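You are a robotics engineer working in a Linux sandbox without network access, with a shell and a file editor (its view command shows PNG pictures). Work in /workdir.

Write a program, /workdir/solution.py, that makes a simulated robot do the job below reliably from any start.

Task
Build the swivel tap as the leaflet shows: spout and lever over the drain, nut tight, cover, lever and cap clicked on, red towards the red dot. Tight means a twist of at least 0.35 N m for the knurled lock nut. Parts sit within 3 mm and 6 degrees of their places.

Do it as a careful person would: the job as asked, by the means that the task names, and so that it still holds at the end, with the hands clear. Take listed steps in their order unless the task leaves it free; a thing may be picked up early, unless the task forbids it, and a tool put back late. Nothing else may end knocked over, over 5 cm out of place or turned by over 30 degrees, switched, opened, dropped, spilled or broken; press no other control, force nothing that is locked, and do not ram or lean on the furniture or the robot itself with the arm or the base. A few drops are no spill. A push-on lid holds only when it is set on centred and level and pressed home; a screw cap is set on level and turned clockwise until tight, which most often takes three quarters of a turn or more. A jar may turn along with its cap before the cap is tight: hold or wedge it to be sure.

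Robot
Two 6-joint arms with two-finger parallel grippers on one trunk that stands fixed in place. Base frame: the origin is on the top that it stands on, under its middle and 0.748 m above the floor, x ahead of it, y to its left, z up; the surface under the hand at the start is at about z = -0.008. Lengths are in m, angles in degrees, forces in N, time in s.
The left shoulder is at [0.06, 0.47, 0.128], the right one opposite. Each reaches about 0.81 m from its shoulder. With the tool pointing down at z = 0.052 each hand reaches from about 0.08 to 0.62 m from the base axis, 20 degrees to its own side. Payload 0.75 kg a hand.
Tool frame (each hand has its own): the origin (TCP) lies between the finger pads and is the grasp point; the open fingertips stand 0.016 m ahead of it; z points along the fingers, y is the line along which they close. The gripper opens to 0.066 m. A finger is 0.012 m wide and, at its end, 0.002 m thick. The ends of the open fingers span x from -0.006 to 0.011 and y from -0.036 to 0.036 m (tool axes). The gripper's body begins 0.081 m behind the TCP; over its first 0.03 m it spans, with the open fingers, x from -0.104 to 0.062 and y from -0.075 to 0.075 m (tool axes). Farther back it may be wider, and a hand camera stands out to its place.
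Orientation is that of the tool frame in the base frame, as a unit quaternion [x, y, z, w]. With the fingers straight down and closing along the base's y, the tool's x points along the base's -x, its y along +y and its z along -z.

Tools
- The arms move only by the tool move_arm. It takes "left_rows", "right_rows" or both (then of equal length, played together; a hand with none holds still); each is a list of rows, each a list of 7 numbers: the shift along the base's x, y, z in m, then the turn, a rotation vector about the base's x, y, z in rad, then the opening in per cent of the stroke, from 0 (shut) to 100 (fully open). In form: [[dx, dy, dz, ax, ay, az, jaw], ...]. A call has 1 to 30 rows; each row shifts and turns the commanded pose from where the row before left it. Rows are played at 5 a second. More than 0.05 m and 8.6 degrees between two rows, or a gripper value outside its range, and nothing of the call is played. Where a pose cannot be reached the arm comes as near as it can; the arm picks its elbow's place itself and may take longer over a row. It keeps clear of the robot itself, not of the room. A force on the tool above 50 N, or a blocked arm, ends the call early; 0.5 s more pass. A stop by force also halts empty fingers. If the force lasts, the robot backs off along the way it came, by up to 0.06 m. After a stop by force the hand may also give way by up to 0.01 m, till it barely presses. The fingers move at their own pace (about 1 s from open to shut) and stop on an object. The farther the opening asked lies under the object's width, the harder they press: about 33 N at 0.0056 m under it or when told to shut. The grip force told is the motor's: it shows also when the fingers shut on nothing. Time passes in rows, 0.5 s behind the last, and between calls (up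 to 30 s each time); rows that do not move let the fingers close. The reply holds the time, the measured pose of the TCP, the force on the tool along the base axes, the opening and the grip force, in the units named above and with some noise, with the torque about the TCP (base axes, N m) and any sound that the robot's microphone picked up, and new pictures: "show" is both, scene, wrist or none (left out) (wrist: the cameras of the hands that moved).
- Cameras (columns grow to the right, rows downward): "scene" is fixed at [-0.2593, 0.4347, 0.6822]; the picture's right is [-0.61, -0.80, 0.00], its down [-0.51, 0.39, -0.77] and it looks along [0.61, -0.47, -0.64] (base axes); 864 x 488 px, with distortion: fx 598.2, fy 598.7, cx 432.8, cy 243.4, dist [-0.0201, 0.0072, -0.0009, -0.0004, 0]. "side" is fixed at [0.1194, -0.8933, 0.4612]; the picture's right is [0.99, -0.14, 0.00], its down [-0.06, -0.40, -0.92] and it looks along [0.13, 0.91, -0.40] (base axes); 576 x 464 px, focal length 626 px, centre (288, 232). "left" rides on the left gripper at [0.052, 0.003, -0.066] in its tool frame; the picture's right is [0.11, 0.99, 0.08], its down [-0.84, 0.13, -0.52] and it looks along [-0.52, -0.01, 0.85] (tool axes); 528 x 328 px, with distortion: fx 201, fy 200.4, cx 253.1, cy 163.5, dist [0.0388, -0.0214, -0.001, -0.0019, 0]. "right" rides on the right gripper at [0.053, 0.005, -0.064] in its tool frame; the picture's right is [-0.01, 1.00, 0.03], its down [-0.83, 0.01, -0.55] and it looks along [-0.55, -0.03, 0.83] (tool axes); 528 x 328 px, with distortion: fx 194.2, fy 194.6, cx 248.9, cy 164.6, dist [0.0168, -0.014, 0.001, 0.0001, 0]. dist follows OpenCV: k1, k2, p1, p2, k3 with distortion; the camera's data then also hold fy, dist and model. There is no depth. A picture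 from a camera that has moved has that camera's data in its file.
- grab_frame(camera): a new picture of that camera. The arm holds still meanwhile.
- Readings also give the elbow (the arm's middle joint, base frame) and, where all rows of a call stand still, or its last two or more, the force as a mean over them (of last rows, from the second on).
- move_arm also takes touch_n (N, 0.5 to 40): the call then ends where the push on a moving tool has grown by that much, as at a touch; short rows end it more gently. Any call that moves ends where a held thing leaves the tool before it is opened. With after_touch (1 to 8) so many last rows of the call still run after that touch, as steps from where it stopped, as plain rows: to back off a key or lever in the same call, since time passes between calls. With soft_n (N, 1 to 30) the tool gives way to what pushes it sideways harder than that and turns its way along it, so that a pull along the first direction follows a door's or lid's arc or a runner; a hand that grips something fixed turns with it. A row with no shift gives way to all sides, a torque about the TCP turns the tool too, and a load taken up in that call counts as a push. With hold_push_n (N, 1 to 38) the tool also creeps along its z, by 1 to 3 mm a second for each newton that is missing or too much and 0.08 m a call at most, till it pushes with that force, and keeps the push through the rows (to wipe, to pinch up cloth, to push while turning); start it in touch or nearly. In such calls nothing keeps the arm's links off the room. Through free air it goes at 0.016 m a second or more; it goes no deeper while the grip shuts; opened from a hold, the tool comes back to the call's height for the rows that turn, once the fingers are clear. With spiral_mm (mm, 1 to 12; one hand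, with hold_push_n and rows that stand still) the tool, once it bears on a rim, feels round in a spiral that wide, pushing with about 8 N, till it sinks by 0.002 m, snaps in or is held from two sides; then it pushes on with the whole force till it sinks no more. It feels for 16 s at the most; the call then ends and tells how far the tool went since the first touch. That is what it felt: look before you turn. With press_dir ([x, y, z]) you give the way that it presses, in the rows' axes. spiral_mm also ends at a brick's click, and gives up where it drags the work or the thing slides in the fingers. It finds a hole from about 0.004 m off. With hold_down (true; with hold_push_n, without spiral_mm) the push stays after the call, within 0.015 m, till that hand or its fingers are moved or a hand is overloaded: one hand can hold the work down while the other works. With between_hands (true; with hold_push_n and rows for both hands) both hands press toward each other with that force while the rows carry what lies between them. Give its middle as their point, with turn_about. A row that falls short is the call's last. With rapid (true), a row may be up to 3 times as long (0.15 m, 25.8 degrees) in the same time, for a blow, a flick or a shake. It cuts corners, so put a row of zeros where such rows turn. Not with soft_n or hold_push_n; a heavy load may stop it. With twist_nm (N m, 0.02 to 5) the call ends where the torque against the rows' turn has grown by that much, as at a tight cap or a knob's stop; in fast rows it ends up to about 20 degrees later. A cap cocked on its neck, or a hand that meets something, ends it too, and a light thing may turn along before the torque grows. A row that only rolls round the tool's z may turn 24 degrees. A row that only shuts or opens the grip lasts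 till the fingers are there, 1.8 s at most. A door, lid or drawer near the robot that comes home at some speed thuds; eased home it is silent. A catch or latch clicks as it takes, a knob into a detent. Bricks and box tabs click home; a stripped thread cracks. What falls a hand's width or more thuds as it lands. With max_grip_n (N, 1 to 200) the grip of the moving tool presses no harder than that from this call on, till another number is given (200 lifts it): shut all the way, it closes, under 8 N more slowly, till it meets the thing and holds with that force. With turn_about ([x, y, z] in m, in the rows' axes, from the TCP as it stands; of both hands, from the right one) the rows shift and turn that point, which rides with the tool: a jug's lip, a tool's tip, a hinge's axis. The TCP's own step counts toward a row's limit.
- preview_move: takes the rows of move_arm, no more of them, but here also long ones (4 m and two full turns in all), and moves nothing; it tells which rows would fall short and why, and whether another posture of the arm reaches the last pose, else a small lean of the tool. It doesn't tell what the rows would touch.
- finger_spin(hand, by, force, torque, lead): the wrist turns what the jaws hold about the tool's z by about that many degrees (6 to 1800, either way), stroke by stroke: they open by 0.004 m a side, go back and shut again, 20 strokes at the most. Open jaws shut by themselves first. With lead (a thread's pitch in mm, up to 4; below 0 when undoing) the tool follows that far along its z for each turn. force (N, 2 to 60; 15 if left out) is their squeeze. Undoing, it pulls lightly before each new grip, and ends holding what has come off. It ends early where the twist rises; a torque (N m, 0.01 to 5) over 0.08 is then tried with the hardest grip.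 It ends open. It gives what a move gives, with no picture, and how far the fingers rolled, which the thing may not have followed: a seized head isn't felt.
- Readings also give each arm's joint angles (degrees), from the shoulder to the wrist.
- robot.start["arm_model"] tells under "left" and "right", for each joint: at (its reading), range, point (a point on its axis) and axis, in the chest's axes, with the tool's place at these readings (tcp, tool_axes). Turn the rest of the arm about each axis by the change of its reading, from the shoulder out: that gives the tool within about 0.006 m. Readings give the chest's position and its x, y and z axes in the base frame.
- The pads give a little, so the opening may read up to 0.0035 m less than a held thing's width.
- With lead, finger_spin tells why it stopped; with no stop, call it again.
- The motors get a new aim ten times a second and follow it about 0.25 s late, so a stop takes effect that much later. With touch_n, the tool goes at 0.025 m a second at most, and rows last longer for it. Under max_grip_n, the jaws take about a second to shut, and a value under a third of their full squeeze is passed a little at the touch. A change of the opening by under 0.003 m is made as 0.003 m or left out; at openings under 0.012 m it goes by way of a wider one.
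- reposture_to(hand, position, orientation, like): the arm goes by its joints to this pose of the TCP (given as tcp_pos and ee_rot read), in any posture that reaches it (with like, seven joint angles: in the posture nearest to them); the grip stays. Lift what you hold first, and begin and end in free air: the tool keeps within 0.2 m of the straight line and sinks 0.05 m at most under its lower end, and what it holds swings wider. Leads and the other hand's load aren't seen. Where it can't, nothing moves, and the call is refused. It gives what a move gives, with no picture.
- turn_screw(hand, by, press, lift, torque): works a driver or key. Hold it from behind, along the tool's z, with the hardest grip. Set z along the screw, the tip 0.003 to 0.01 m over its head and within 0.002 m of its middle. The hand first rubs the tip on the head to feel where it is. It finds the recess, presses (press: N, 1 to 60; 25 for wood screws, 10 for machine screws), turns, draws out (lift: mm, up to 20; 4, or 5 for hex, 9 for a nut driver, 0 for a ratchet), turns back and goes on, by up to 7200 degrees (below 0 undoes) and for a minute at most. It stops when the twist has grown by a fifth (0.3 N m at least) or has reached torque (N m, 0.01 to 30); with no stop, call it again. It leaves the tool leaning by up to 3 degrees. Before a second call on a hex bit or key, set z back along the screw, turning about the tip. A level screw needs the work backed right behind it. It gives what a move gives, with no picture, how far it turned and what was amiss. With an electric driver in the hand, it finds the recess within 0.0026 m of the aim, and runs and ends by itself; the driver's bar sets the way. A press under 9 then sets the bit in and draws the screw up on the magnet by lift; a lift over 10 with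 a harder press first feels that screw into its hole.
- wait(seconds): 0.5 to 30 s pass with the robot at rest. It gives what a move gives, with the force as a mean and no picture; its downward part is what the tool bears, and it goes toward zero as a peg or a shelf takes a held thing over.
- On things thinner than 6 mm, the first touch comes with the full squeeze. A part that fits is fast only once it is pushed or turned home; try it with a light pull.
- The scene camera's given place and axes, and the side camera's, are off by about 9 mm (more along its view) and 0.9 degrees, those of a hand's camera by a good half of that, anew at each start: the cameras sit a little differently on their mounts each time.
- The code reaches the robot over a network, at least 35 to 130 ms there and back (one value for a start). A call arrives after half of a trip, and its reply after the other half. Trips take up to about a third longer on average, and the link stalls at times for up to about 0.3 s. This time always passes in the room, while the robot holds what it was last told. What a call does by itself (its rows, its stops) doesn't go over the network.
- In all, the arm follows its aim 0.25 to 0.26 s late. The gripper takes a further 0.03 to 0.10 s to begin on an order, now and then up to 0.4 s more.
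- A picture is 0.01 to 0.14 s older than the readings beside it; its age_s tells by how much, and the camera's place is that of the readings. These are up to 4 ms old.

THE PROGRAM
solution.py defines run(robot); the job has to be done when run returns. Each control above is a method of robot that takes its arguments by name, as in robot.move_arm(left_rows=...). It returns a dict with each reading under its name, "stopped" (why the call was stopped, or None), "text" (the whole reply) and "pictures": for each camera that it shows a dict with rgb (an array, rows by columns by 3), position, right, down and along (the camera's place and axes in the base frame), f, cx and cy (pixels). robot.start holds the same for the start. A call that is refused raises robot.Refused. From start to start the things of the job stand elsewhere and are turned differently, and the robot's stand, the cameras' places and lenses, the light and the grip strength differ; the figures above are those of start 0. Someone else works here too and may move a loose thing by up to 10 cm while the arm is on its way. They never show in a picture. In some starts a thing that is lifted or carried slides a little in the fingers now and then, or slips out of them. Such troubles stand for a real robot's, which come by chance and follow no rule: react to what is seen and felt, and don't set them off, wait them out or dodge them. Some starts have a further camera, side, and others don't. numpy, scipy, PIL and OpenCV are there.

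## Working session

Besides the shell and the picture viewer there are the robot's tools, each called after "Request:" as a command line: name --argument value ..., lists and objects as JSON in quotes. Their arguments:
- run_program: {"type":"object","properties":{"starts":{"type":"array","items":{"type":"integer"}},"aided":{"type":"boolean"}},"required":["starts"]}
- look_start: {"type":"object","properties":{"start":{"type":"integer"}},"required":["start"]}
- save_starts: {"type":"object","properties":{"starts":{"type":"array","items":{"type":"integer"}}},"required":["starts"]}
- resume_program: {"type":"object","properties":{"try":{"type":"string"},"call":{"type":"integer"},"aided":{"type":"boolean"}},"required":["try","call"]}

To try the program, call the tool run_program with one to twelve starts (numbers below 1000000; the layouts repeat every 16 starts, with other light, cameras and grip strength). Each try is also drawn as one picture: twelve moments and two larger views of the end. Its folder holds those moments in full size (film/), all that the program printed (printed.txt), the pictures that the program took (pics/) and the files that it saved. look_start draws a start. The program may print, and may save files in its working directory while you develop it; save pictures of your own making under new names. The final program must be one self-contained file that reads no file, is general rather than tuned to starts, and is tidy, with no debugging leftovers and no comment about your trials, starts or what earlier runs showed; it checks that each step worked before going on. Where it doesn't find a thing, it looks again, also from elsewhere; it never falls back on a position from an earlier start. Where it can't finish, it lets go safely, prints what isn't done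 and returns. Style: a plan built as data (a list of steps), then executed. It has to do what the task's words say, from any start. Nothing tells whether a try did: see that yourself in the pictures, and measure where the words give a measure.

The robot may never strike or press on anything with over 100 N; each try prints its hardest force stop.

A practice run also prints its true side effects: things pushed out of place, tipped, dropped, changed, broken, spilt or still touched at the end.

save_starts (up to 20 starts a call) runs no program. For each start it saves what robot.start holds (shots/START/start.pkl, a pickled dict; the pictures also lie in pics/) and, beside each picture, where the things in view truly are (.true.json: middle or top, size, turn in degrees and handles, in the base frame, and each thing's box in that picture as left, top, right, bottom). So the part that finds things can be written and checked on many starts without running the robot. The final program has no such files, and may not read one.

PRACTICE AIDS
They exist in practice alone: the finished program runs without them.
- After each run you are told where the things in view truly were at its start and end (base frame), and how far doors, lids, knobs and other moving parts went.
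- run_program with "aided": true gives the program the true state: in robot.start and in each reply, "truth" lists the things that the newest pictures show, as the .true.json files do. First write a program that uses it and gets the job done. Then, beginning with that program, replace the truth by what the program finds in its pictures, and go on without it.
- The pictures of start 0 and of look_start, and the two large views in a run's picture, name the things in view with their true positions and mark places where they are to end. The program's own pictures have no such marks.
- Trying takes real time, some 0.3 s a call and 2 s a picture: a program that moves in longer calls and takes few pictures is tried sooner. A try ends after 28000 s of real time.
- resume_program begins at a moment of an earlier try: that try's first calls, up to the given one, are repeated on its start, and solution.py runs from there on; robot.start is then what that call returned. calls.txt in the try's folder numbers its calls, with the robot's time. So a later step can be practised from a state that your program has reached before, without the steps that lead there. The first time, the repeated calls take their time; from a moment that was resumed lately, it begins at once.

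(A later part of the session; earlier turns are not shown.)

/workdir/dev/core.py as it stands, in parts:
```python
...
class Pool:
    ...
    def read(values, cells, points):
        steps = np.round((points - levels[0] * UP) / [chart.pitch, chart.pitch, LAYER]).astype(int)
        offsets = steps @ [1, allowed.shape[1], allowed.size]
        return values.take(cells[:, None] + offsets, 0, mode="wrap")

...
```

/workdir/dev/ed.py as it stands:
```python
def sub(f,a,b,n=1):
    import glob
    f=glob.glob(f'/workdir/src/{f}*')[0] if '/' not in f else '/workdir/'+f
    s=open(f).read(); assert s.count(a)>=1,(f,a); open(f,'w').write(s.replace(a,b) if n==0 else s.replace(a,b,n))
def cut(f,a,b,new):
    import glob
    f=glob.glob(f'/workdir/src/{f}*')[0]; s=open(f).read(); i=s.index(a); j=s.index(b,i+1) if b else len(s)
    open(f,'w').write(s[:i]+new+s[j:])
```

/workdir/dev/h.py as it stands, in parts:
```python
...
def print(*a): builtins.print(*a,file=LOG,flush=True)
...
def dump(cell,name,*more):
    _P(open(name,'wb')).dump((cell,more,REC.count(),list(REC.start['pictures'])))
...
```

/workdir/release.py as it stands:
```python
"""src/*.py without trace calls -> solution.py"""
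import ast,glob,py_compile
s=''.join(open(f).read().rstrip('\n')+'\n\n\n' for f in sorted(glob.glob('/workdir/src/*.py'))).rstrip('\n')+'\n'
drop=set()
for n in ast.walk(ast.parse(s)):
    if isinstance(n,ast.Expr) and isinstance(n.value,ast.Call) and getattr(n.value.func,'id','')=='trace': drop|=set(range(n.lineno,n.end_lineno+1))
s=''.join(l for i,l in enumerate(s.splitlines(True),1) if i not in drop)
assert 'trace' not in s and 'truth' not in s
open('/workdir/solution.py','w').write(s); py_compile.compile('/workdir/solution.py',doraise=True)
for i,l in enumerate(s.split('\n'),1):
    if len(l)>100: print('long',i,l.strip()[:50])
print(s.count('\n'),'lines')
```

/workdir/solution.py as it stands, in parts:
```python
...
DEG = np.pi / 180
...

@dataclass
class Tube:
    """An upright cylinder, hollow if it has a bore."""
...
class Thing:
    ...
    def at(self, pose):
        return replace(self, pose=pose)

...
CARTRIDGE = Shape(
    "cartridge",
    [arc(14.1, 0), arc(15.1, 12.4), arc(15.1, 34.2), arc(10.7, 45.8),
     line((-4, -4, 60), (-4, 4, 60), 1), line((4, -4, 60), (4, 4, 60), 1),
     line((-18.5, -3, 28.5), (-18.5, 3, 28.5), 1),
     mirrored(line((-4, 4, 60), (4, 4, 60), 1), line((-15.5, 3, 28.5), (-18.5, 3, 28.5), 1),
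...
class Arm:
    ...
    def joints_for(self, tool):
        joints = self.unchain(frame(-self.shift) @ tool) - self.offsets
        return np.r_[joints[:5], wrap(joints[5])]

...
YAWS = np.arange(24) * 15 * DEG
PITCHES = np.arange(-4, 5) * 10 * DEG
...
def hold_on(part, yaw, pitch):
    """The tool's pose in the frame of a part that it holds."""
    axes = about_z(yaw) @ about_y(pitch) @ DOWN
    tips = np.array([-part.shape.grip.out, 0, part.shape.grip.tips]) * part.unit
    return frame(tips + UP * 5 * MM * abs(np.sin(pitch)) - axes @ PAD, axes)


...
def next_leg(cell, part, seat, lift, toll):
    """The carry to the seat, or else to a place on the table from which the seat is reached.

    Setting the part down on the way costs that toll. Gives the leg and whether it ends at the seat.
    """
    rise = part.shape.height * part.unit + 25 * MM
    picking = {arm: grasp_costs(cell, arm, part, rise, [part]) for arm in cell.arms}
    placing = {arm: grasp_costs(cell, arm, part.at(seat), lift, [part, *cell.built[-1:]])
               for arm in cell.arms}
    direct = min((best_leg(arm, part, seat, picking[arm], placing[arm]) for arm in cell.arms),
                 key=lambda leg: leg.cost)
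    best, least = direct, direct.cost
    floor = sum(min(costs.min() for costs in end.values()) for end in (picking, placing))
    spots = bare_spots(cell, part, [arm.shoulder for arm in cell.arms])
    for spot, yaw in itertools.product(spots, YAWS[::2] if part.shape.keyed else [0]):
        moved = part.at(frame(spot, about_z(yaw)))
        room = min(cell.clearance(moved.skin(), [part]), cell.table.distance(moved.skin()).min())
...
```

Request:
run_program --starts '[406,407,408,409,410,411,412,415]' --aided true

```text
start 406: the program ran to its end; ended at 1207 s after 639 calls; force stops 0; side effects: none; picture: runs/061_start406/film.png
truly, at the start (base frame, m): slide ring middle [0.241, 0.352, -0.004], turned 91.0 degrees; chrome spout middle [0.396, 0.451, 0.012], turned 89.0 degrees; slide ring middle [0.43, 0.321, -0.004], turned -74.0 degrees; tap cartridge middle [0.162, -0.094, 0.023], turned 114.0 degrees; knurled lock nut middle [0.229, -0.284, 0.0], turned 61.0 degrees; dome cover middle [0.439, -0.255, 0.005], turned -103.0 degrees; tap lever middle [0.32, 0.238, 0.006], turned -31.0 degrees; index cap middle [0.333, 0.006, -0.003], turned -8.0 degrees; plumbing toolbox lid middle [0.608, 0.622, 0.173], turned to -0.0 degrees (shut 0.0, open 105.0); leaflet middle [0.627, 0.145, 0.13], turned -85.0 degrees
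truly, at the end (base frame, m): slide ring middle [0.374, 0.125, 0.042], turned -158.0 degrees; chrome spout middle [0.32, 0.119, 0.065], turned -84.0 degrees; slide ring middle [0.374, 0.126, 0.09], turned -83.0 degrees; tap cartridge middle [0.373, 0.125, 0.106], turned -84.0 degrees; knurled lock nut middle [0.374, 0.125, 0.107], turned 19.0 degrees; dome cover middle [0.374, 0.125, 0.107], turned -174.0 degrees; tap lever middle [0.343, 0.122, 0.136], turned -84.0 degrees; index cap middle [0.374, 0.125, 0.15], turned -84.0 degrees; leaflet middle [0.627, 0.145, 0.13], turned -85.0 degrees
truly, parts that move: plumbing toolbox lid turns from 0 (shut) to 105 (open) degrees: -0 at the start, -0 to -0 on the way, -0 at the end
calls 638 t 1009
   TRUE ring z36.5, spout z42.4 a-0 t1, cartridge z74.1 a-0, ring z84.0 t1, cover z91.9, nut z96.9, lever z119.6 a-0, cap z143.4 a-0

start 407: the program ran to its end; ended at 1256 s after 634 calls; force stops 0; side effects: none; picture: runs/061_start407/film.png
truly, at the start (base frame, m): slide ring middle [0.397, 0.024, -0.004], turned -178.0 degrees; chrome spout middle [0.278, 0.315, 0.012], turned -13.0 degrees; slide ring middle [0.039, 0.285, -0.004], turned -24.0 degrees; tap cartridge middle [0.293, -0.056, 0.021], turned -111.0 degrees; knurled lock nut middle [0.273, -0.177, -0.001], turned -94.0 degrees; dome cover middle [0.352, -0.368, 0.004], turned 136.0 degrees; tap lever middle [0.363, -0.131, 0.006], turned -110.0 degrees; index cap middle [0.098, -0.213, -0.003], turned -48.0 degrees; leaflet middle [0.588, -0.016, 0.119], turned -98.0 degrees; plumbing toolbox lid middle [0.578, 0.479, 0.154], turned to -0.0 degrees (shut 0.0, open 105.0)
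truly, at the end (base frame, m): 
truly, parts that move: plumbing toolbox lid turns from 0 (shut) to 105 (open) degrees: -0 at the start, -0 to -0 on the way, -0 at the end
calls 633 t 1064
   TRUE ring z36.6, spout z42.8 a1 t1, cartridge z74.7 a-3, ring z84.9, cover z93.2, nut z97.3, lever z120.9 a0, cap z143.6 a0

start 408: the program ran to its end; ended at 1183 s after 598 calls; force stops 0; side effects: none; picture: runs/061_start408/film.png
truly, at the start (base frame, m): slide ring middle [0.168, 0.203, 0.001], turned 48.0 degrees; chrome spout middle [0.35, 0.188, 0.018], turned 42.0 degrees; slide ring middle [0.236, 0.333, 0.001], turned 125.0 degrees; tap cartridge middle [0.099, -0.147, 0.028], turned -100.0 degrees; knurled lock nut middle [0.375, -0.078, 0.004], turned 160.0 degrees; dome cover middle [0.149, -0.326, 0.009], turned -149.0 degrees; tap lever middle [0.193, -0.162, 0.011], turned -175.0 degrees; index cap middle [0.266, -0.069, 0.002], turned 180.0 degrees; leaflet middle [0.572, -0.008, 0.127], turned -92.0 degrees; plumbing toolbox lid middle [0.55, 0.468, 0.162], turned to -0.0 degrees (shut 0.0, open 105.0); plumbing toolbox middle [0.551, 0.468, 0.058], turned -105.0 degrees
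truly, at the end (base frame, m): slide ring middle [0.281, 0.036, 0.098], turned 62.0 degrees; chrome spout middle [0.225, 0.037, 0.073], turned -92.0 degrees; slide ring middle [0.281, 0.036, 0.048], turned -28.0 degrees; tap cartridge middle [0.279, 0.036, 0.115], turned -91.0 degrees; knurled lock nut middle [0.281, 0.036, 0.115], turned -131.0 degrees; dome cover middle [0.281, 0.036, 0.116], turned 74.0 degrees; tap lever middle [0.248, 0.036, 0.146], turned -91.0 degrees; index cap middle [0.281, 0.036, 0.161], turned -92.0 degrees; plumbing toolbox lid middle [0.55, 0.468, 0.162], turned to -0.0 degrees (shut 0.0, open 105.0); plumbing toolbox middle [0.551, 0.468, 0.058], turned -105.0 degrees; duct tape middle [0.596, -0.429, 0.019], turned -102.0 degrees; leaflet middle [0.572, -0.008, 0.127], turned -92.0 degrees
truly, parts that move: plumbing toolbox lid turns from 0 (shut) to 105 (open) degrees: -0 at the start, -0 to -0 on the way, -0 at the end
calls 597 t 1006
   TRUE ring z36.4, spout z43.0 a-0 t1, cartridge z73.5 a1, ring z84.0 t1, cover z92.6, nut z96.4, lever z120.2 a1, cap z143.1 a-0

start 409: the program ran to its end; ended at 1376 s after 670 calls; force stops 0; side effects: none; picture: runs/061_start409/film.png
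truly, at the start (base frame, m): slide ring middle [0.092, 0.206, -0.001], turned -88.0 degrees; chrome spout middle [0.435, 0.197, 0.014], turned 131.0 degrees; slide ring middle [0.306, 0.462, -0.001], turned -20.0 degrees; tap cartridge middle [0.142, -0.206, 0.024], turned 15.0 degrees; knurled lock nut middle [0.352, -0.087, 0.002], turned -102.0 degrees; dome cover middle [0.111, 0.073, 0.007], turned 96.0 degrees; tap lever middle [0.282, -0.087, 0.008], turned -22.0 degrees; index cap middle [0.215, -0.22, -0.001], turned -92.0 degrees; duct tape middle [0.543, -0.482, 0.019], turned -66.0 degrees; plumbing toolbox lid middle [0.743, 0.436, 0.162], turned to -0.0 degrees (shut 0.0, open 105.0)
truly, at the end (base frame, m): slide ring middle [0.35, 0.046, 0.043], turned 121.0 degrees; chrome spout middle [0.298, 0.06, 0.067], turned -105.0 degrees; slide ring middle [0.349, 0.046, 0.092], turned 148.0 degrees; tap cartridge middle [0.348, 0.046, 0.107], turned -107.0 degrees; knurled lock nut middle [0.35, 0.046, 0.108], turned -114.0 degrees; dome cover middle [0.35, 0.046, 0.108], turned -173.0 degrees; tap lever middle [0.319, 0.053, 0.137], turned -103.0 degrees; index cap middle [0.35, 0.045, 0.151], turned -104.0 degrees; duct tape middle [0.543, -0.482, 0.019], turned -66.0 degrees
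truly, parts that move: plumbing toolbox lid turns from 0 (shut) to 105 (open) degrees: -0 at the start, -0 to -0 on the way, -0 at the end
TROUBLE 263 the lock nut is not where it was seen
calls 669 t 1174
   TRUE ring z36.6, spout z43.6 a-1 t1, cartridge z74.6 a-3, ring z84.6, cover z93.6, nut z97.6, lever z120.6 a1, cap z143.6 a0

start 410: the program ran to its end; ended at 1519 s after 761 calls; force stops 0; side effects: none; picture: runs/061_start410/film.png
truly, at the start (base frame, m): slide ring middle [0.186, 0.22, -0.005], turned 97.0 degrees; chrome spout middle [0.416, 0.19, 0.01], turned -88.0 degrees; slide ring middle [0.348, 0.388, -0.005], turned -43.0 degrees; tap cartridge middle [0.106, -0.229, 0.02], turned 123.0 degrees; knurled lock nut middle [0.298, -0.164, -0.001], turned 41.0 degrees; dome cover middle [0.289, -0.239, 0.003], turned 167.0 degrees; tap lever middle [0.388, -0.297, 0.005], turned 77.0 degrees; index cap middle [0.2, -0.189, -0.004], turned -71.0 degrees; leaflet middle [0.594, -0.092, 0.126], turned -100.0 degrees
truly, at the end (base frame, m): 
truly, parts that move: plumbing toolbox lid turns from 0 (shut) to 105 (open) degrees: -0 at the start, -0 to -0 on the way, -0 at the end
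TROUBLE 297 the cartridge does not go onto its seat
calls 760 t 1259
   TRUE ring z36.1, spout z42.5 a-0 t1, cartridge z73.5 a-0, ring z84.2, cover z91.7, nut z96.0, lever z119.5 a-0, cap z143.1 a-0

start 411: the program ran to its end; ended at 1215 s after 611 calls; force stops 0; side effects: none; picture: runs/061_start411/film.png
truly, at the start (base frame, m): slide ring middle [0.106, 0.237, 0.002], turned 85.0 degrees; chrome spout middle [0.268, 0.306, 0.018], turned -50.0 degrees; slide ring middle [0.222, 0.413, 0.002], turned 78.0 degrees; tap cartridge middle [0.058, 0.135, 0.028], turned 100.0 degrees; knurled lock nut middle [0.162, -0.266, 0.006], turned -105.0 degrees; dome cover middle [0.255, -0.064, 0.011], turned -164.0 degrees; tap lever middle [0.345, -0.216, 0.012], turned 174.0 degrees; index cap middle [0.164, -0.159, 0.003], turned -108.0 degrees; leaflet middle [0.578, 0.094, 0.14], turned -76.0 degrees
truly, at the end (base frame, m): slide ring middle [0.307, 0.111, 0.096], turned -143.0 degrees; chrome spout middle [0.253, 0.103, 0.071], turned -81.0 degrees; slide ring middle [0.307, 0.111, 0.047], turned -125.0 degrees; tap cartridge middle [0.305, 0.111, 0.112], turned -80.0 degrees; knurled lock nut middle [0.307, 0.111, 0.112], turned 112.0 degrees; dome cover middle [0.307, 0.111, 0.112], turned -155.0 degrees; tap lever middle [0.276, 0.107, 0.142], turned -81.0 degrees; index cap middle [0.307, 0.112, 0.156], turned -80.0 degrees; plumbing toolbox lid middle [0.516, 0.58, 0.17], turned to -0.0 degrees (shut 0.0, open 105.0); leaflet middle [0.578, 0.094, 0.14], turned -76.0 degrees
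truly, parts that move: plumbing toolbox lid turns from 0 (shut) to 105 (open) degrees: -0 at the start, -0 to -0 on the way, -0 at the end
TROUBLE 242 the lock nut is not where it was seen
calls 610 t 1014
   TRUE ring z35.3, spout z42.2 a0 t1, cartridge z73.0 a1, ring z83.0 t1, cover z91.9, nut z96.9, lever z119.7 a0, cap z142.6 a1

start 412: the program ran to its end; ended at 1350 s after 648 calls; force stops 0; side effects: none; picture: runs/061_start412/film.png
truly, at the start (base frame, m): slide ring middle [0.267, 0.108, -0.004], turned 57.0 degrees; chrome spout middle [0.36, -0.169, 0.011], turned 56.0 degrees; slide ring middle [0.294, 0.255, -0.004], turned -155.0 degrees; tap cartridge middle [0.186, -0.303, 0.021], turned 160.0 degrees; knurled lock nut middle [0.069, -0.249, -0.001], turned -77.0 degrees; dome cover middle [0.244, -0.416, 0.004], turned -96.0 degrees; tap lever middle [0.378, 0.169, 0.006], turned 164.0 degrees; index cap middle [0.032, -0.303, -0.003], turned -99.0 degrees; leaflet middle [0.583, -0.048, 0.124], turned -102.0 degrees; plumbing toolbox lid middle [0.728, 0.361, 0.157], turned to -0.0 degrees (shut 0.0, open 105.0)
truly, at the end (base frame, m): slide ring middle [0.329, -0.028, 0.039], turned 118.0 degrees; chrome spout middle [0.278, -0.017, 0.061], turned -103.0 degrees; slide ring middle [0.328, -0.027, 0.085], turned -67.0 degrees; tap cartridge middle [0.326, -0.028, 0.099], turned -105.0 degrees; knurled lock nut middle [0.328, -0.028, 0.1], turned 9.0 degrees; dome cover middle [0.328, -0.028, 0.1], turned 85.0 degrees; tap lever middle [0.299, -0.021, 0.128], turned -104.0 degrees; index cap middle [0.328, -0.028, 0.141], turned -104.0 degrees; leaflet middle [0.583, -0.048, 0.124], turned -102.0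 degrees
truly, parts that move: plumbing toolbox lid turns from 0 (shut) to 105 (open) degrees: -0 at the start, -0 to -0 on the way, -0 at the end
calls 647 t 1134
   TRUE ring z37.3, spout z43.7 a1 t1, cartridge z75.3 a-1, ring z85.8, cover z93.2, nut z97.4, lever z120.6 a0, cap z143.8 a0

start 415: the program ran to its end; ended at 1153 s after 595 calls; force stops 0; side effects: none; picture: runs/061_start415/film.png
truly, at the start (base frame, m): slide ring middle [0.34, 0.222, -0.004], turned 51.0 degrees; chrome spout middle [0.433, -0.168, 0.013], turned -64.0 degrees; slide ring middle [0.096, 0.203, -0.004], turned -16.0 degrees; tap cartridge middle [0.374, -0.08, 0.024], turned -133.0 degrees; knurled lock nut middle [0.302, -0.302, 0.0], turned 36.0 degrees; dome cover middle [0.235, -0.191, 0.005], turned 170.0 degrees; tap lever middle [0.291, 0.392, 0.007], turned -19.0 degrees; index cap middle [0.031, -0.157, -0.003], turned 87.0 degrees; plumbing toolbox lid middle [0.491, 0.578, 0.162], turned to -0.0 degrees (shut 0.0, open 105.0); plumbing toolbox middle [0.492, 0.578, 0.055], turned -79.0 degrees; leaflet middle [0.567, 0.141, 0.125], turned -80.0 degrees
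truly, at the end (base frame, m): slide ring middle [0.291, 0.068, 0.044], turned 135.0 degrees; chrome spout middle [0.236, 0.058, 0.068], turned -80.0 degrees; slide ring middle [0.291, 0.067, 0.094], turned 144.0 degrees; tap cartridge middle [0.29, 0.067, 0.111], turned -81.0 degrees; knurled lock nut middle [0.292, 0.068, 0.111], turned -70.0 degrees; dome cover middle [0.292, 0.068, 0.112], turned 76.0 degrees; tap lever middle [0.259, 0.062, 0.143], turned -80.0 degrees; index cap middle [0.292, 0.068, 0.157], turned -81.0 degrees; plumbing toolbox lid middle [0.491, 0.578, 0.162], turned to -0.0 degrees (shut 0.0, open 105.0); leaflet middle [0.567, 0.141, 0.125], turned -80.0 degrees; plumbing toolbox middle [0.492, 0.578, 0.055], turned -79.0 degrees
truly, parts that move: plumbing toolbox lid turns from 0 (shut) to 105 (open) degrees: -0 at the start, -0 to -0 on the way, -0 at the end
calls 594 t 949
   TRUE ring z36.2, spout z42.8 a1 t1, cartridge z74.1 a-0, ring z84.5, cover z93.0, nut z96.8, lever z120.5 a1, cap z143.2 a-0
```

```bash
cd /workdir && for r in runs/061_*; do echo $r; grep -h " felt " $r/log.txt | sed 's/\[[0-9]*\] felt //' | tr '\n' ';'; echo; grep -h "heard" $r/log.txt | sed 's/.*heard://' | cut -c1-50 | sort | uniq -c | tr '\n' ';'; echo; done
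```

```text
runs/061_start406
slide ring 0.691;slide ring -1.38;lock nut 1.17;lock nut 2.8;cover 2.51;cover 1.92;lever 0.643;cap 2.68;
      1  pop;      4  snap;
runs/061_start407
slide ring 0.222;slide ring 2.23;lock nut 0.556;cover 0.185;lever 0.134;cap 1.13;
      3  snap;
runs/061_start408
slide ring 1.44;slide ring 1.45;lock nut 1.29;cover 1.56;lever 1.61;cap 1.28;
      3  snap;
runs/061_start409
slide ring 0.621;slide ring 2.87;lock nut 0.408;cover 0.109;lever 0.671;cap 1.93;
      3  snap;
runs/061_start410
slide ring 0.895;slide ring 1.56;lock nut 2.27;cover 2.05;lever 3.1;cap 1.52;
      3  snap;
runs/061_start411
slide ring 1.26;slide ring 1.16;lock nut 2.88;cover 0.511;lever 1.97;lever 1.54;cap 1.95;
      3  snap;
runs/061_start412
slide ring 1.92;slide ring 2.95;lock nut 2.26;cover 0.0713;lever 0.987;cap 1.81;
      3  snap;
runs/061_start415
slide ring 0.565;slide ring 1.85;lock nut 3.26;cover 2.85;lever 0.94;cap 0.783;
      3  snap;
```

```bash
cd /workdir && grep -n "==\|home?\| load \|TROUBLE\| in \|closed\|measure" runs/061_start410/log.txt | awk -F'[][]' '$2>150 && $2<360' | cut -c1-170
```

```text
88:[157] load spout [-0.1 -0.3 0.5 | -0.1 -0.1 -0.2] 0.71/141 lean 0.2 true-est [ 1. -2.  0.] yaw 1 tilt 0 l w29.3 g33 F[-1.  2.  0.]
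89:[157] home? [0.2 -0.0 -0.5 | -0.2 -0.0 0.1] False
97:[162] == slide ring left 0.719 True 0
98:[167] measure slide ring [1.0 -0.3 1.4 | -0.0 -0.0 -0.0] 0.87/182 lean 0.0 true-est [ 0. -3. -0.] yaw 0 tilt 0
99:[169] measure slide ring [-0.4 0.3 1.9 | -0.0 0.0 -0.0] 0.90/181 lean 0.0 true-est [ 0. -3. -1.] yaw 0 tilt 0
102:[174] closed [-0.4 0.8 0.4 | 0.0 0.2 0.0] l w49.1 g33 F[-1.  1.  1.]
104:[176] load slide ring [-0.9 0.4 0.2 | 0.0 0.0 0.0] 0.92/165 lean 0.2 true-est [  2.  -5. -25.] yaw 0 tilt 0 l w49.1 g33 F[-3.  2. -1.]
109:[181] load slide ring [-0.0 0.1 -0.1 | 0.0 -0.0 -0.0] 0.77/318 lean 0.2 true-est [ 0. -2.  1.] yaw 0 tilt 0 l w49.1 g33 F[-1.  3. -2.]
114:[187] in [0.4 0.7 -6.7 | 0.2 0.1 -0.0] l w49.1 g33 F[ 0. -0.  0.]
124:[196] load slide ring [0.1 0.0 -0.3 | -0.0 0.0 0.0] 0.65/139 lean 0.1 true-est [ 1. -3.  0.] yaw 0 tilt 0 l w49.1 g34 F[-2.  2. -2.]
125:[196] home? [-0.2 1.1 -1.1 | 0.0 0.1 -0.0] False
133:[201] == cartridge right 3.18 True -10
134:[206] measure cartridge [0.6 -0.3 -0.7 | -0.0 0.0 -1.3] 0.84/179 lean 0.0 true-est [-1. -1.  2.] yaw 0 tilt 0
135:[208] measure cartridge [-0.0 -0.3 -0.3 | -0.0 0.0 -0.9] 0.90/180 lean 0.0 true-est [-1. -1.  1.] yaw 1 tilt 0
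136:[211] closed [-1.0 0.5 -0.0 | -0.1 0.2 -0.0] r w18.1 g33 F[-0.  1. -0.]
138:[213] load cartridge [0.1 -0.4 -0.1 | 0.0 -0.0 2.9] 0.79/115 lean 0.2 true-est [-2. -0.  1.] yaw -2 tilt 0 r w18.1 g33 F[1. 0. 0.]
143:[219] load cartridge [-0.1 -0.1 -0.4 | -0.1 0.1 0.7] 0.78/282 lean 0.3 true-est [ 1. -2.  0.] yaw -3 tilt 0 r w18.1 g33 F[-5. -9. -3.]
148:[229] in [-1.0 -3.2 -0.6 | -0.2 0.0 -0.0] r w18.1 g33 F[4. 6. 2.]
153:[232] load cartridge [0.8 3.7 0.1 | 5.2 -1.2 0.8] 0.79/272 lean 5.2 true-est [ 0. -5. -1.] yaw -4 tilt 6 r w18.1 g33 F[ -6. -12.  -4.]
158:[239] in [-2.8 -0.9 0.9 | -0.1 0.1 0.2] r w18.1 g33 F[4. 8. 4.]
162:[242] load cartridge [-0.1 -0.1 0.4 | -0.1 0.1 -1.5] 0.77/257 lean 0.5 true-est [ 0. -2. -0.] yaw -1 tilt 0 r w18.1 g33 F[-3. -8. -2.]
167:[248] in [1.1 0.2 0.2 | 0.5 -0.4 -0.1] r w18.1 g33 F[-0. -0.  5.]
171:[252] load cartridge [-0.1 0.0 0.0 | -0.0 0.1 0.3] 0.78/260 lean 0.8 true-est [-0. -3.  0.] yaw -2 tilt 1 r w18.1 g33 F[-1. -4. -2.]
176:[265] in [1.0 0.0 0.1 | 0.4 -0.3 -0.1] r w18.1 g33 F[-2. -3. -0.]
180:[268] load cartridge [-0.1 -0.2 0.5 | -0.0 0.1 -0.8] 0.80/262 lean 0.7 true-est [ 1. -2. -1.] yaw -1 tilt 1 r w18.1 g33 F[-4. -8. -2.]
185:[281] in [-1.4 0.9 -0.2 | 0.2 -0.0 0.1] r w18.1 g33 F[4. 9. 8.]
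189:[285] load cartridge [0.1 -0.0 0.2 | -0.2 -0.0 0.3] 0.79/261 lean 0.2 true-est [-0. -2. -0.] yaw -1 tilt 1 r w18.1 g34 F[-3. -9. -2.]
194:[296] in [0.1 0.3 0.9 | 0.4 -0.1 -0.0] r w18.1 g33 F[ 5. 10.  7.]
198:[306] load cartridge [-5.9 0.2 -1.1 | 0.2 6.6 -3.2] 0.74/103 lean 6.3 true-est [-21. 128.  90.] yaw -98 tilt 8 r w18.1 g33 F[ 3.  3. -0.]
201:[329] == cartridge right 4.31 True 10
202:[331] measure cartridge [-0.1 -0.4 0.6 | -0.0 -0.0 0.6] 0.71/181 lean 0.0 true-est [ 4. -6.  1.] yaw 0 tilt 0
203:[333] measure cartridge [-0.1 -0.0 0.4 | -0.0 -0.0 0.0] 0.78/180 lean 0.0 true-est [ 4. -6.  1.] yaw 0 tilt 0
204:[336] closed [0.0 -0.5 -0.2 | -0.1 -0.1 0.1] r w18.1 g33 F[-1. -2.  1.]
206:[338] load cartridge [0.2 0.0 0.9 | -0.2 0.0 -3.0] 0.72/88 lean 0.2 true-est [  3.  -7. -21.] yaw 3 tilt 0 r w18.1 g33 F[ 2.  2. -2.]
211:[344] load cartridge [-0.1 0.1 -0.5 | 0.1 0.0 -2.1] 0.78/273 lean 0.6 true-est [ 0. -3. -0.] yaw 5 tilt 1 r w18.1 g33 F[ 0. -0. -1.]
216:[354] in [-0.1 -0.3 -2.7 | 0.0 -0.2 0.1] r w18.1 g33 F[4. 8. 6.]
```

```bash
cd /workdir && sed -n 139,235p runs/061_start410/log.txt | cut -c1-190
```

```text
[215] posts 22 0.252
[218] tap right plate [-0.2 0.5 -0.4 | -0.0 -0.0 0.0] 0.81/126 lean 0.0 
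[219] tap left plate [1.2 -0.0 0.3 | 0.0 -0.0 -0.0] 0.98/221 lean 0.0 
[219]   own cartridge [-0.2 -0.3 0.0 | -0.1 0.1 0.0] 0.77/116 lean 0.2 true-est [ 1. -2. -0.] yaw -2 tilt 0
[219] load cartridge [-0.1 -0.1 -0.4 | -0.1 0.1 0.7] 0.78/282 lean 0.3 true-est [ 1. -2.  0.] yaw -3 tilt 0 r w18.1 g33 F[-5. -9. -3.]
[225] over [1.9 3.0 3.1 | 7.3 -3.7 0.0] r w18.1 g33 F[5. 9. 2.]
[226] touch [0.6 0.8 -1.2 | 6.7 -3.7 0.2] r w18.1 g33 F[4. 8. 3.]
[227] slid [-1.0 -2.1 -1.3 | 7.0 -4.0 0.1] r w18.1 g32 F[ 9. 15. -2.]
[228] level [-2.1 -5.2 1.8 | -0.2 0.1 -0.0] r w18.1 g32 F[-4. -8. -2.]
[229] in [-1.0 -3.2 -0.6 | -0.2 0.0 -0.0] r w18.1 g33 F[4. 6. 2.]
[231] tap right plate [0.1 -0.1 0.0 | 0.0 -0.0 0.0] 0.84/135 lean 0.0 
[232] tap left plate [-0.1 0.1 -0.0 | -0.0 -0.0 0.0] 0.99/228 lean 0.0 
[232]   own cartridge [0.6 2.2 -2.6 | 0.1 0.0 0.0] 0.47/114 lean 0.1 true-est [ 0. -4.  1.] yaw -3 tilt 6
[232]   firm cartridge [0.2 0.4 -0.3 | 0.0 -0.2 0.6] 0.63/282 lean 0.1 true-est [ 1. -2. -1.] yaw -4 tilt 6
[232] load cartridge [0.8 3.7 0.1 | 5.2 -1.2 0.8] 0.79/272 lean 5.2 true-est [ 0. -5. -1.] yaw -4 tilt 6 r w18.1 g33 F[ -6. -12.  -4.]
[235] over [-0.6 0.4 1.2 | -0.0 -0.3 -0.0] r w18.1 g33 F[2. 3. 2.]
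[236] touch [-3.6 -0.5 1.0 | -0.1 0.4 0.3] r w18.1 g33 F[3. 6. 1.]
[237] slid [-3.8 -0.3 1.0 | -0.1 0.4 0.3] r w18.1 g33 F[4. 9. 4.]
[238] level [-3.6 -0.3 0.9 | 0.0 0.2 0.3] r w18.1 g33 F[ 4. 10.  6.]
[239] in [-2.8 -0.9 0.9 | -0.1 0.1 0.2] r w18.1 g33 F[4. 8. 4.]
[241] tap right plate [4.6 -5.3 1.1 | 0.0 -0.0 -0.0] 0.64/180 lean 0.0 
[242] tap left plate [0.1 -0.0 -0.0 | -0.0 -0.0 0.0] 0.98/216 lean 0.0 
[242]   own cartridge [-0.1 -0.2 0.6 | -0.0 0.1 -0.0] 0.73/113 lean 0.5 true-est [ 0. -2. -0.] yaw -3 tilt 0
[242] load cartridge [-0.1 -0.1 0.4 | -0.1 0.1 -1.5] 0.77/257 lean 0.5 true-est [ 0. -2. -0.] yaw -1 tilt 0 r w18.1 g33 F[-3. -8. -2.]
[244] over [0.4 2.0 4.7 | 7.0 -3.6 0.1] r w18.1 g33 F[ -5. -10.  -3.]
[245] touch [1.9 4.3 1.8 | 7.5 -3.9 0.1] r w18.1 g33 F[-0.  3.  2.]
[246] slid [0.7 0.8 1.7 | 7.4 -4.0 0.0] r w18.1 g33 F[ 5. 11.  7.]
[247] level [1.1 -0.3 0.4 | 0.2 -0.3 -0.2] r w18.1 g33 F[-4. -8.  3.]
[248] in [1.1 0.2 0.2 | 0.5 -0.4 -0.1] r w18.1 g33 F[-0. -0.  5.]
[251] tap right plate [-1.8 2.9 -0.0 | -0.0 -0.0 -0.0] 0.78/139 lean 0.0 
[252] tap left plate [0.0 0.1 0.3 | -0.0 -0.0 0.0] 0.98/222 lean 0.0 
[252]   own cartridge [-0.1 -0.0 0.2 | 0.0 0.1 0.0] 0.75/114 lean 0.8 true-est [-0. -3.  0.] yaw -2 tilt 1
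[252] load cartridge [-0.1 0.0 0.0 | -0.0 0.1 0.3] 0.78/260 lean 0.8 true-est [-0. -3.  0.] yaw -2 tilt 1 r w18.1 g33 F[-1. -4. -2.]
[261] over [0.3 2.7 4.9 | 7.2 -3.6 0.1] r w18.1 g33 F[ 2.  3. -1.]
[262] touch [2.7 3.2 1.3 | 7.3 -4.1 -0.1] r w18.1 g33 F[ 2.  2. -1.]
[263] slid [-0.3 -1.5 1.7 | 7.3 -4.0 -0.2] r w18.1 g33 F[ 6. 11.  3.]
[264] level [-0.5 -3.5 0.2 | -0.2 -0.1 0.1] r w18.1 g33 F[ -6. -11.  -1.]
[265] in [1.0 0.0 0.1 | 0.4 -0.3 -0.1] r w18.1 g33 F[-2. -3. -0.]
[267] tap right plate [0.8 -1.2 0.2 | 0.0 -0.0 -0.0] 0.77/146 lean 0.0 
[268] tap left plate [-0.1 -0.2 -0.3 | -0.0 -0.0 0.0] 0.99/228 lean 0.0 
[268]   own cartridge [-0.1 -0.2 0.5 | -0.0 0.0 -0.0] 0.74/114 lean 0.7 true-est [ 1. -2. -1.] yaw -2 tilt 1
[268] load cartridge [-0.1 -0.2 0.5 | -0.0 0.1 -0.8] 0.80/262 lean 0.7 true-est [ 1. -2. -1.] yaw -1 tilt 1 r w18.1 g33 F[-4. -8. -2.]
[277] over [1.0 -1.1 4.0 | 0.0 -0.0 0.0] r w18.1 g33 F[ -5. -10.  -3.]
[278] touch [-1.0 1.7 -0.1 | 0.2 -0.1 0.1] r w18.1 g33 F[ 6. 11.  5.]
[279] slid [-0.9 1.8 -0.0 | 0.4 -0.3 0.1] r w18.1 g33 F[1. 3. 4.]
[280] level [-0.3 0.8 -0.0 | 0.0 -0.0 0.2] r w18.1 g33 F[-5. -8. -0.]
[281] in [-1.4 0.9 -0.2 | 0.2 -0.0 0.1] r w18.1 g33 F[4. 9. 8.]
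[284] tap right plate [0.5 -0.2 -0.2 | 0.0 -0.0 -0.0] 0.82/136 lean 0.0 
[285] tap left plate [-0.0 -0.0 0.0 | -0.0 -0.0 0.0] 0.99/218 lean 0.0 
[285]   own cartridge [-0.0 -0.3 0.7 | -0.1 -0.1 -0.0] 0.77/114 lean 0.3 true-est [ 0. -2. -1.] yaw -1 tilt 1
[285] load cartridge [0.1 -0.0 0.2 | -0.2 -0.0 0.3] 0.79/261 lean 0.2 true-est [-0. -2. -0.] yaw -1 tilt 1 r w18.1 g34 F[-3. -9. -2.]
[292] over [0.6 -0.2 1.7 | -0.1 0.1 0.0] r w18.1 g33 F[-4. -7. -3.]
[293] touch [1.0 -0.4 1.3 | 0.1 -0.1 -0.0] r w18.1 g33 F[ 6. 10.  6.]
[294] slid [1.6 1.0 1.2 | 0.5 -0.5 -0.2] r w18.1 g33 F[5. 9. 6.]
[295] level [1.0 0.4 1.6 | 0.2 -0.3 -0.0] r w18.1 g33 F[-5. -8. -2.]
[296] in [0.1 0.3 0.9 | 0.4 -0.1 -0.0] r w18.1 g33 F[ 5. 10.  7.]
TROUBLE 297 the cartridge does not go onto its seat
[306]   own cartridge [-2.7 0.3 -4.3 | -0.1 0.1 -0.0] 0.52/110 lean 0.2 true-est [-24. 128.  93.] yaw -101 tilt 8
[306]   firm cartridge [-2.8 0.3 -4.5 | -0.0 0.1 -4.9] 0.56/110 lean 0.2 true-est [-24. 128.  93.] yaw -96 tilt 8
[306] load cartridge [-5.9 0.2 -1.1 | 0.2 6.6 -3.2] 0.74/103 lean 6.3 true-est [-21. 128.  90.] yaw -98 tilt 8 r w18.1 g33 F[ 3.  3. -0.]
[320] guess 0.588 [ 0.3597 -0.0971  0.0135] 1.21e-06
[329] close 0.695 [ 0.3603 -0.0947 -0.0088] 0.389 true-est [ 4. -7.  1.] yaw 1 tilt 0
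[329] == cartridge right 4.31 True 10
[331] measure cartridge [-0.1 -0.4 0.6 | -0.0 -0.0 0.6] 0.71/181 lean 0.0 true-est [ 4. -6.  1.] yaw 0 tilt 0
[333] measure cartridge [-0.1 -0.0 0.4 | -0.0 -0.0 0.0] 0.78/180 lean 0.0 true-est [ 4. -6.  1.] yaw 0 tilt 0
[336] closed [0.0 -0.5 -0.2 | -0.1 -0.1 0.1] r w18.1 g33 F[-1. -2.  1.]
[338]   own cartridge [0.3 0.1 1.1 | -0.1 0.0 -0.0] 0.72/89 lean 0.2 true-est [  3.  -7. -22.] yaw 0 tilt 0
[338] load cartridge [0.2 0.0 0.9 | -0.2 0.0 -3.0] 0.72/88 lean 0.2 true-est [  3.  -7. -21.] yaw 3 tilt 0 r w18.1 g33 F[ 2.  2. -2.]
[340] posts 34 0.187
[343] tap right plate [-4.5 3.3 -1.1 | -0.0 -0.0 0.0] 0.73/168 lean 0.0 
[344] tap left plate [-0.0 -0.1 -0.1 | 0.0 -0.0 -0.0] 0.92/174 lean 0.0 
[344]   own cartridge [0.1 0.3 0.5 | 0.1 0.1 -0.0] 0.71/90 lean 0.5 true-est [ 0. -4. -1.] yaw 3 tilt 1
[344] load cartridge [-0.1 0.1 -0.5 | 0.1 0.0 -2.1] 0.78/273 lean 0.6 true-est [ 0. -3. -0.] yaw 5 tilt 1 r w18.1 g33 F[ 0. -0. -1.]
[350] over [1.4 1.7 5.4 | 7.0 -3.8 -0.1] r w18.1 g33 F[-1. -4. -4.]
[351] touch [1.9 2.2 0.7 | 7.3 -4.0 -0.1] r w18.1 g33 F[3. 5. 1.]
[352] slid [-0.4 0.3 -1.2 | 7.5 -3.9 0.2] r w18.1 g33 F[ 3.  8. -3.]
[353] level [-0.6 -1.1 -1.7 | 0.2 0.0 -0.1] r w18.1 g33 F[-4. -8. -4.]
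[354] in [-0.1 -0.3 -2.7 | 0.0 -0.2 0.1] r w18.1 g33 F[4. 8. 6.]
[355] down 1.5 0 [-0.2 -0.3 23.9 | 0.2 -0.2 0.0] r w18.1 g33 F[4. 8. 6.] [0. 0. 0.]
[356] down 4.5 1 [-0.2 -0.6 22.6 | -0.1 0.0 -0.1] r w18.1 g33 F[-5. -8. -0.] [0. 0. 0.]
[357] down 6.37 0 [-0.3 -0.8 16.4 | -0.1 0.0 -0.0] r w18.1 g33 F[ 5. 10.  5.] [0. 0. 0.]
[358] down 5.77 0 [-0.4 -0.6 13.4 | -0.1 0.1 -0.0] r w18.1 g34 F[4. 8. 6.] [0. 0. 0.]
[359] down 6.75 0 [-0.1 -0.7 6.9 | 0.1 0.1 -0.1] r w18.1 g33 F[ 4. 11.  6.] [0. 0. 0.]
[360] down 6.02 0 [0.0 -0.6 7.0 | 0.3 -0.2 -0.2] r w18.1 g32 F[ 3.  6. 11.] [0. 0. 0.]
[361] down 9.02 1 [0.1 -0.5 7.1 | 0.3 0.3 -0.4] r w18.1 g33 F[-3. -7.  6.] [0. 0. 0.]
[362] down 12 2 [0.5 0.2 3.0 | 0.0 0.2 -0.6] r w18.1 g33 F[-3. -4.  5.] [0. 0. 0.]
[363] down 12.5 0 [-0.1 0.6 2.1 | 0.5 -0.0 -0.2] r w18.1 g33 F[3. 6. 8.] [0. 0. 0.]
[364] down 15.5 1 [-0.3 -0.2 0.1 | 0.3 -0.1 -0.3] r w17.9 g33 F[ 3.  6. 10.] [0. 0. 0.]
[365] down 16 0 [-0.3 -0.1 0.1 | 0.3 -0.1 -0.1] r w17.9 g34 F[ 3.  6. 13.] [0. 0. 0.]
[366] down 17 1 [0.0 -0.6 -0.2 | 0.0 0.2 -0.2] r w18.2 g33 F[-3. -4. 13.] [0. 0. 0.]
[368] tap right plate [0.3 -0.3 0.5 | 0.0 -0.0 0.0] 0.81/136 lean 0.0 
[369] tap left plate [0.1 0.1 0.2 | 0.0 -0.0 -0.0] 0.92/158 lean 0.0 
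[369]   own cartridge [0.1 0.6 0.5 | 0.0 0.0 -0.0] 0.74/73 lean 0.2 true-est [ 0. -4. -0.] yaw -0 tilt 0
[369] load cartridge [0.1 0.5 0.2 | 0.0 0.0 -1.5] 0.77/179 lean 0.3 true-est [ 0. -4.  0.] yaw 1 tilt 0 r w18.2 g33 F[-3. -4. -4.]
[369] home? [-0.0 0.5 -0.7 | 0.2 0.1 -1.7] False
[372] tap left plate [0.0 -0.0 -0.0 | 0.0 -0.0 -0.0] 0.93/158 lean 0.0 
[373] tap right plate [-0.2 0.0 -0.4 | 0.0 -0.0 0.0] 0.91/161 lean 0.0 
```

```bash
cd /workdir && grep -n "pop\|snap\|twist\| top \|==" runs/061_start406/log.txt | tail -24 | cut -c1-170
```

```text
233:[325] top lock nut [1.4 -0.0 1.1 | 0.0 0.0 0.0] 0.77/111 lean 0.0 true-est [-3. -4.  0.] yaw 0 tilt 0 102
248:[398] twist [ 0.06 -0.26  0.82] [-0.7 -0.5 -1.1 | 0.0 0.2 -0.7] l w45.7 g32 F[ 0. -3.  2.]
251:[402] top lock nut [1.2 -0.7 0.9 | -0.0 0.0 -0.0] 0.84/113 lean 0.0 true-est [-4. -4. -1.] yaw 0 tilt 0 97.6
260:[406] == cover right 0.48 False 0
271:[431] == cover left 1.96 True 0
294:   [470]>> heard: snap
296:   [472]>> heard: pop
306:[479] top cover [1.0 -0.4 -0.0 | 0.0 -0.0 0.0] 0.59/120 lean 0.0 true-est [-3. -4.  2.] yaw -0 tilt 0 92
307:[479] twist -9.74e-16 False
309:   [486]>> heard: snap
317:[495] top cover [0.5 0.1 -0.0 | 0.0 0.0 0.0] 0.60/122 lean 0.0 true-est [-3. -4. -0.] yaw -0 tilt 0 92
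318:[495] twist 2.21e-15 True
322:[496] == lever left 0.713 True 0
368:[551] top lever [0.9 0.3 0.0 | 0.0 0.0 -0.0] 0.69/156 lean 0.0 true-est [-3. -4.  1.] yaw -0 tilt 0 120
369:[551] twist -2.45e-10 False
373:   [559]>> heard: snap
379:[566] top lever [0.7 0.3 0.1 | 0.0 0.0 -0.0] 0.71/156 lean 0.0 true-est [-2. -4. -0.] yaw -0 tilt 0 120
380:[566] twist -5.08e-10 True
384:[567] == cap left 0.754 True 0
411:   [596]>> heard: snap
422:[606] top cap [0.9 0.2 -0.0 | 0.0 0.0 0.0] 0.76/82 lean 0.0 true-est [-3. -5.  0.] yaw -0 tilt 0 143
423:[606] twist -0.0901 True
432:[620] top cap [0.9 0.1 -0.0 | -0.0 0.0 0.0] 0.78/81 lean 0.0 true-est [-3. -4.  0.] yaw -0 tilt 0 143
433:[620] twist 0.191 True
```

```bash
cd /workdir/dev && cat > t80.py <<'E'
import glob,re,pickle,numpy as np,os
rows=[]
for r in sorted(glob.glob('../runs/05[0-3]_*')+glob.glob('../runs/061_*')):
    if not os.path.exists(r+'/rec.pkl') or not os.path.exists(r+'/log.txt'): continue
    L=open(r+'/log.txt').read().split('\n')
    if not any(l.startswith('DONE find') for l in L): continue
    log=pickle.load(open(r+'/rec.pkl','rb'))
    cur=None
    for l in L:
        m=re.match(r'\[(\d+)\] == (.*) (left|right) (\S+) (True|False) (\S+)',l)
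        if m:
            cur=dict(run=r[8:],part=m[2],arm=m[3],cost=float(m[4]),pitch=float(m[6]),n=0,j=None); rows.append(cur)
        m=re.match(r'\[(\d+)\] in ',l)
        if m and cur:
            cur['n']+=1
            if cur['j'] is None: cur['j']=log[int(m[1])][2][cur['arm']+'_joint angles'][3]
    del log
rows=[r for r in rows if r['n']]
pickle.dump(rows,open('t80.pkl','wb'))
for lo,hi in [(0,40),(40,50),(50,60),(60,70),(70,90),(90,180)]:
    s=[r for r in rows if lo<=r['j']<hi]
    if s: print(lo,hi,len(s),'mean tries %.2f'%np.mean([r['n'] for r in s]),'>1:',[(r['part'][:5],r['n']) for r in s if r['n']>1])
E
timeout 550 python3 t80.py
```

```text
0 40 4 mean tries 1.00 >1: []
40 50 26 mean tries 1.58 >1: [('cartr', 2), ('lever', 2), ('spout', 2), ('cartr', 6), ('cartr', 6), ('cap', 2), ('spout', 2)]
50 60 25 mean tries 1.36 >1: [('lock ', 2), ('cartr', 2), ('cartr', 4), ('lock ', 3), ('slide', 3)]
60 70 25 mean tries 1.04 >1: [('lock ', 2)]
70 90 43 mean tries 1.09 >1: [('cover', 3), ('lock ', 3)]
90 180 6 mean tries 1.00 >1: []
```

```bash
cd /workdir/dev && python3 -c "
import pickle
for r in sorted(pickle.load(open('t80.pkl','rb')),key=lambda r:r['j']):
    if r['part']=='cartridge' or r['n']>1: print(r['run'],r['part'],r['arm'],r['cost'],r['pitch'],r['j'],r['n'])
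"; sed -n '/^CARTRIDGE/,/^NUT/p' ../src/20_shapes.py
```

```text
053_start317 spout left 16.1 -40.0 41.1 2
061_start415 spout right 2.69 -10.0 41.3 2
061_start410 cap right 2.4 10.0 42.4 2
053_start316 lever left 1.91 -10.0 43.0 2
053_start314 cartridge right 3.13 -10.0 43.8 2
061_start410 cartridge right 3.18 -10.0 43.9 6
061_start410 cartridge right 4.31 10.0 44.7 1
053_start322 cartridge right 2.24 0.0 45.0 6
061_start410 lock nut right 2.45 10.0 50.5 3
061_start407 cartridge right 2.6 -10.0 50.6 4
061_start412 slide ring left 2.21 -10.0 53.9 3
053_start313 cartridge right 4.35 -20.0 55.3 1
053_start319 cartridge right 4.24 -20.0 55.4 1
061_start408 cartridge right 2.34 -10.0 55.7 1
053_start315 lock nut right 6.65 -30.0 56.0 2
061_start409 cartridge right 4.35 -20.0 56.1 1
061_start415 cartridge right 4.23 -20.0 57.0 1
061_start412 cartridge right 2.04 0.0 58.7 1
053_start316 cartridge right 2.04 0.0 59.8 2
053_start319 lock nut right 3.4 -20.0 60.1 2
053_start318 cartridge right 1.69 0.0 63.7 1
053_start317 cartridge right 3.24 10.0 67.4 1
061_start409 lock nut right 6.72 20.0 70.2 3
061_start408 cover right 7.69 20.0 71.3 3
061_start406 cartridge left 2.43 -10.0 74.4 1
061_start411 cartridge left 1.62 0.0 81.3 1
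053_start315 cartridge left 1.62 0.0 82.8 1
CARTRIDGE = Shape(
    "cartridge",
    [arc(14.1, 0), arc(15.1, 12.4), arc(15.1, 34.2), arc(10.7, 45.8),
     line((-4, -4, 60), (-4, 4, 60), 1), line((4, -4, 60), (4, 4, 60), 1),
     line((-18.5, -3, 28.5), (-18.5, 3, 28.5), 1),
     mirrored(line((-4, 4, 60), (4, 4, 60), 1), line((-15.5, 3, 28.5), (-18.5, 3, 28.5), 1),
              line((-4, 4, 47), (-4, 4, 59), 1.5), line((4, 4, 47), (4, 4, 59), 1.5),
              line((-18.5, 3, 22), (-18.5, 3, 28), 1.5))],
    [Tube(15.1, 3, 34.2), Tube(10.7, 34.2, 45.8), Block((-4, -4, 45.8), (4, 4, 60)),
     Block((-18.5, -3, 21), (-15, 3, 28.5)), Tube(14.1, 0, 3, outlined=False)],
    Grip(21, 35.5), keyed=True)
NUT = Shape(
```

```bash
cd /workdir/dev && cat > e80.py <<'E'
from ed import *
sub('70','''@dataclass
class Leg:''','''def stretch_costs(arm, part):
    """For each yaw and pitch, how unsteady the stretched arm is for the cartridge's close fit."""
    elbows = np.array([[arm.joints_for(part.pose @ hold_on(part, yaw, pitch))[2]
                        for pitch in PITCHES] for yaw in YAWS])
    return (part.shape is CARTRIDGE) * ((57 * DEG - elbows).clip(0) / (6 * DEG)) ** 2


@dataclass
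class Leg:''')
sub('70','''[part, *cell.built[-1:]])
               for arm in cell.arms}''','''[part, *cell.built[-1:]])
               + stretch_costs(arm, part.at(seat)) for arm in cell.arms}''')
E
PYTHONPATH=. python3 e80.py && cd .. && python3 release.py && python3 - <<'E'
import ast,re
s=open('/workdir/solution.py').read(); t=ast.parse(s)
names=set()
for n in ast.walk(t):
    if isinstance(n,(ast.FunctionDef,ast.ClassDef)): names.add(n.name)
    if isinstance(n,ast.Name) and isinstance(n.ctx,ast.Store): names.add(n.id)
    if isinstance(n,ast.Attribute) and isinstance(n.ctx,ast.Store): names.add(n.attr)
    if isinstance(n,ast.alias): names.add(n.asname or n.name)
print([n for n in names if len(re.findall(r'\b'+n+r'\b',s))<2])
E
python3 -m pyflakes solution.py 2>&1 | head; grep -n "open(\|print(\|start " solution.py
```

```text
2463 lines
[]
python3.13: No module named pyflakes
138:    points = start + way * ((np.arange(count) + 0.5) / count)[:, None]
689:        start = robot.start
953:        start = [self.plate.position, [heading(self.plate.pose), self.plate.unit / MM]]
955:            start += [arm.offsets, arm.shift, pose_step(inverse(self.mounts[arm][0]) @ arm.mount)]
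2099:    arm.move(start @ inverse(mouth), 5 * MM)
2448:            print(f"Done: {name}.")
2451:            print(f"Trouble with the step '{name}': {trouble}.")
2462:            print("Not done:", "; ".join(name for name, *_ in PLAN[index:-1]))
```

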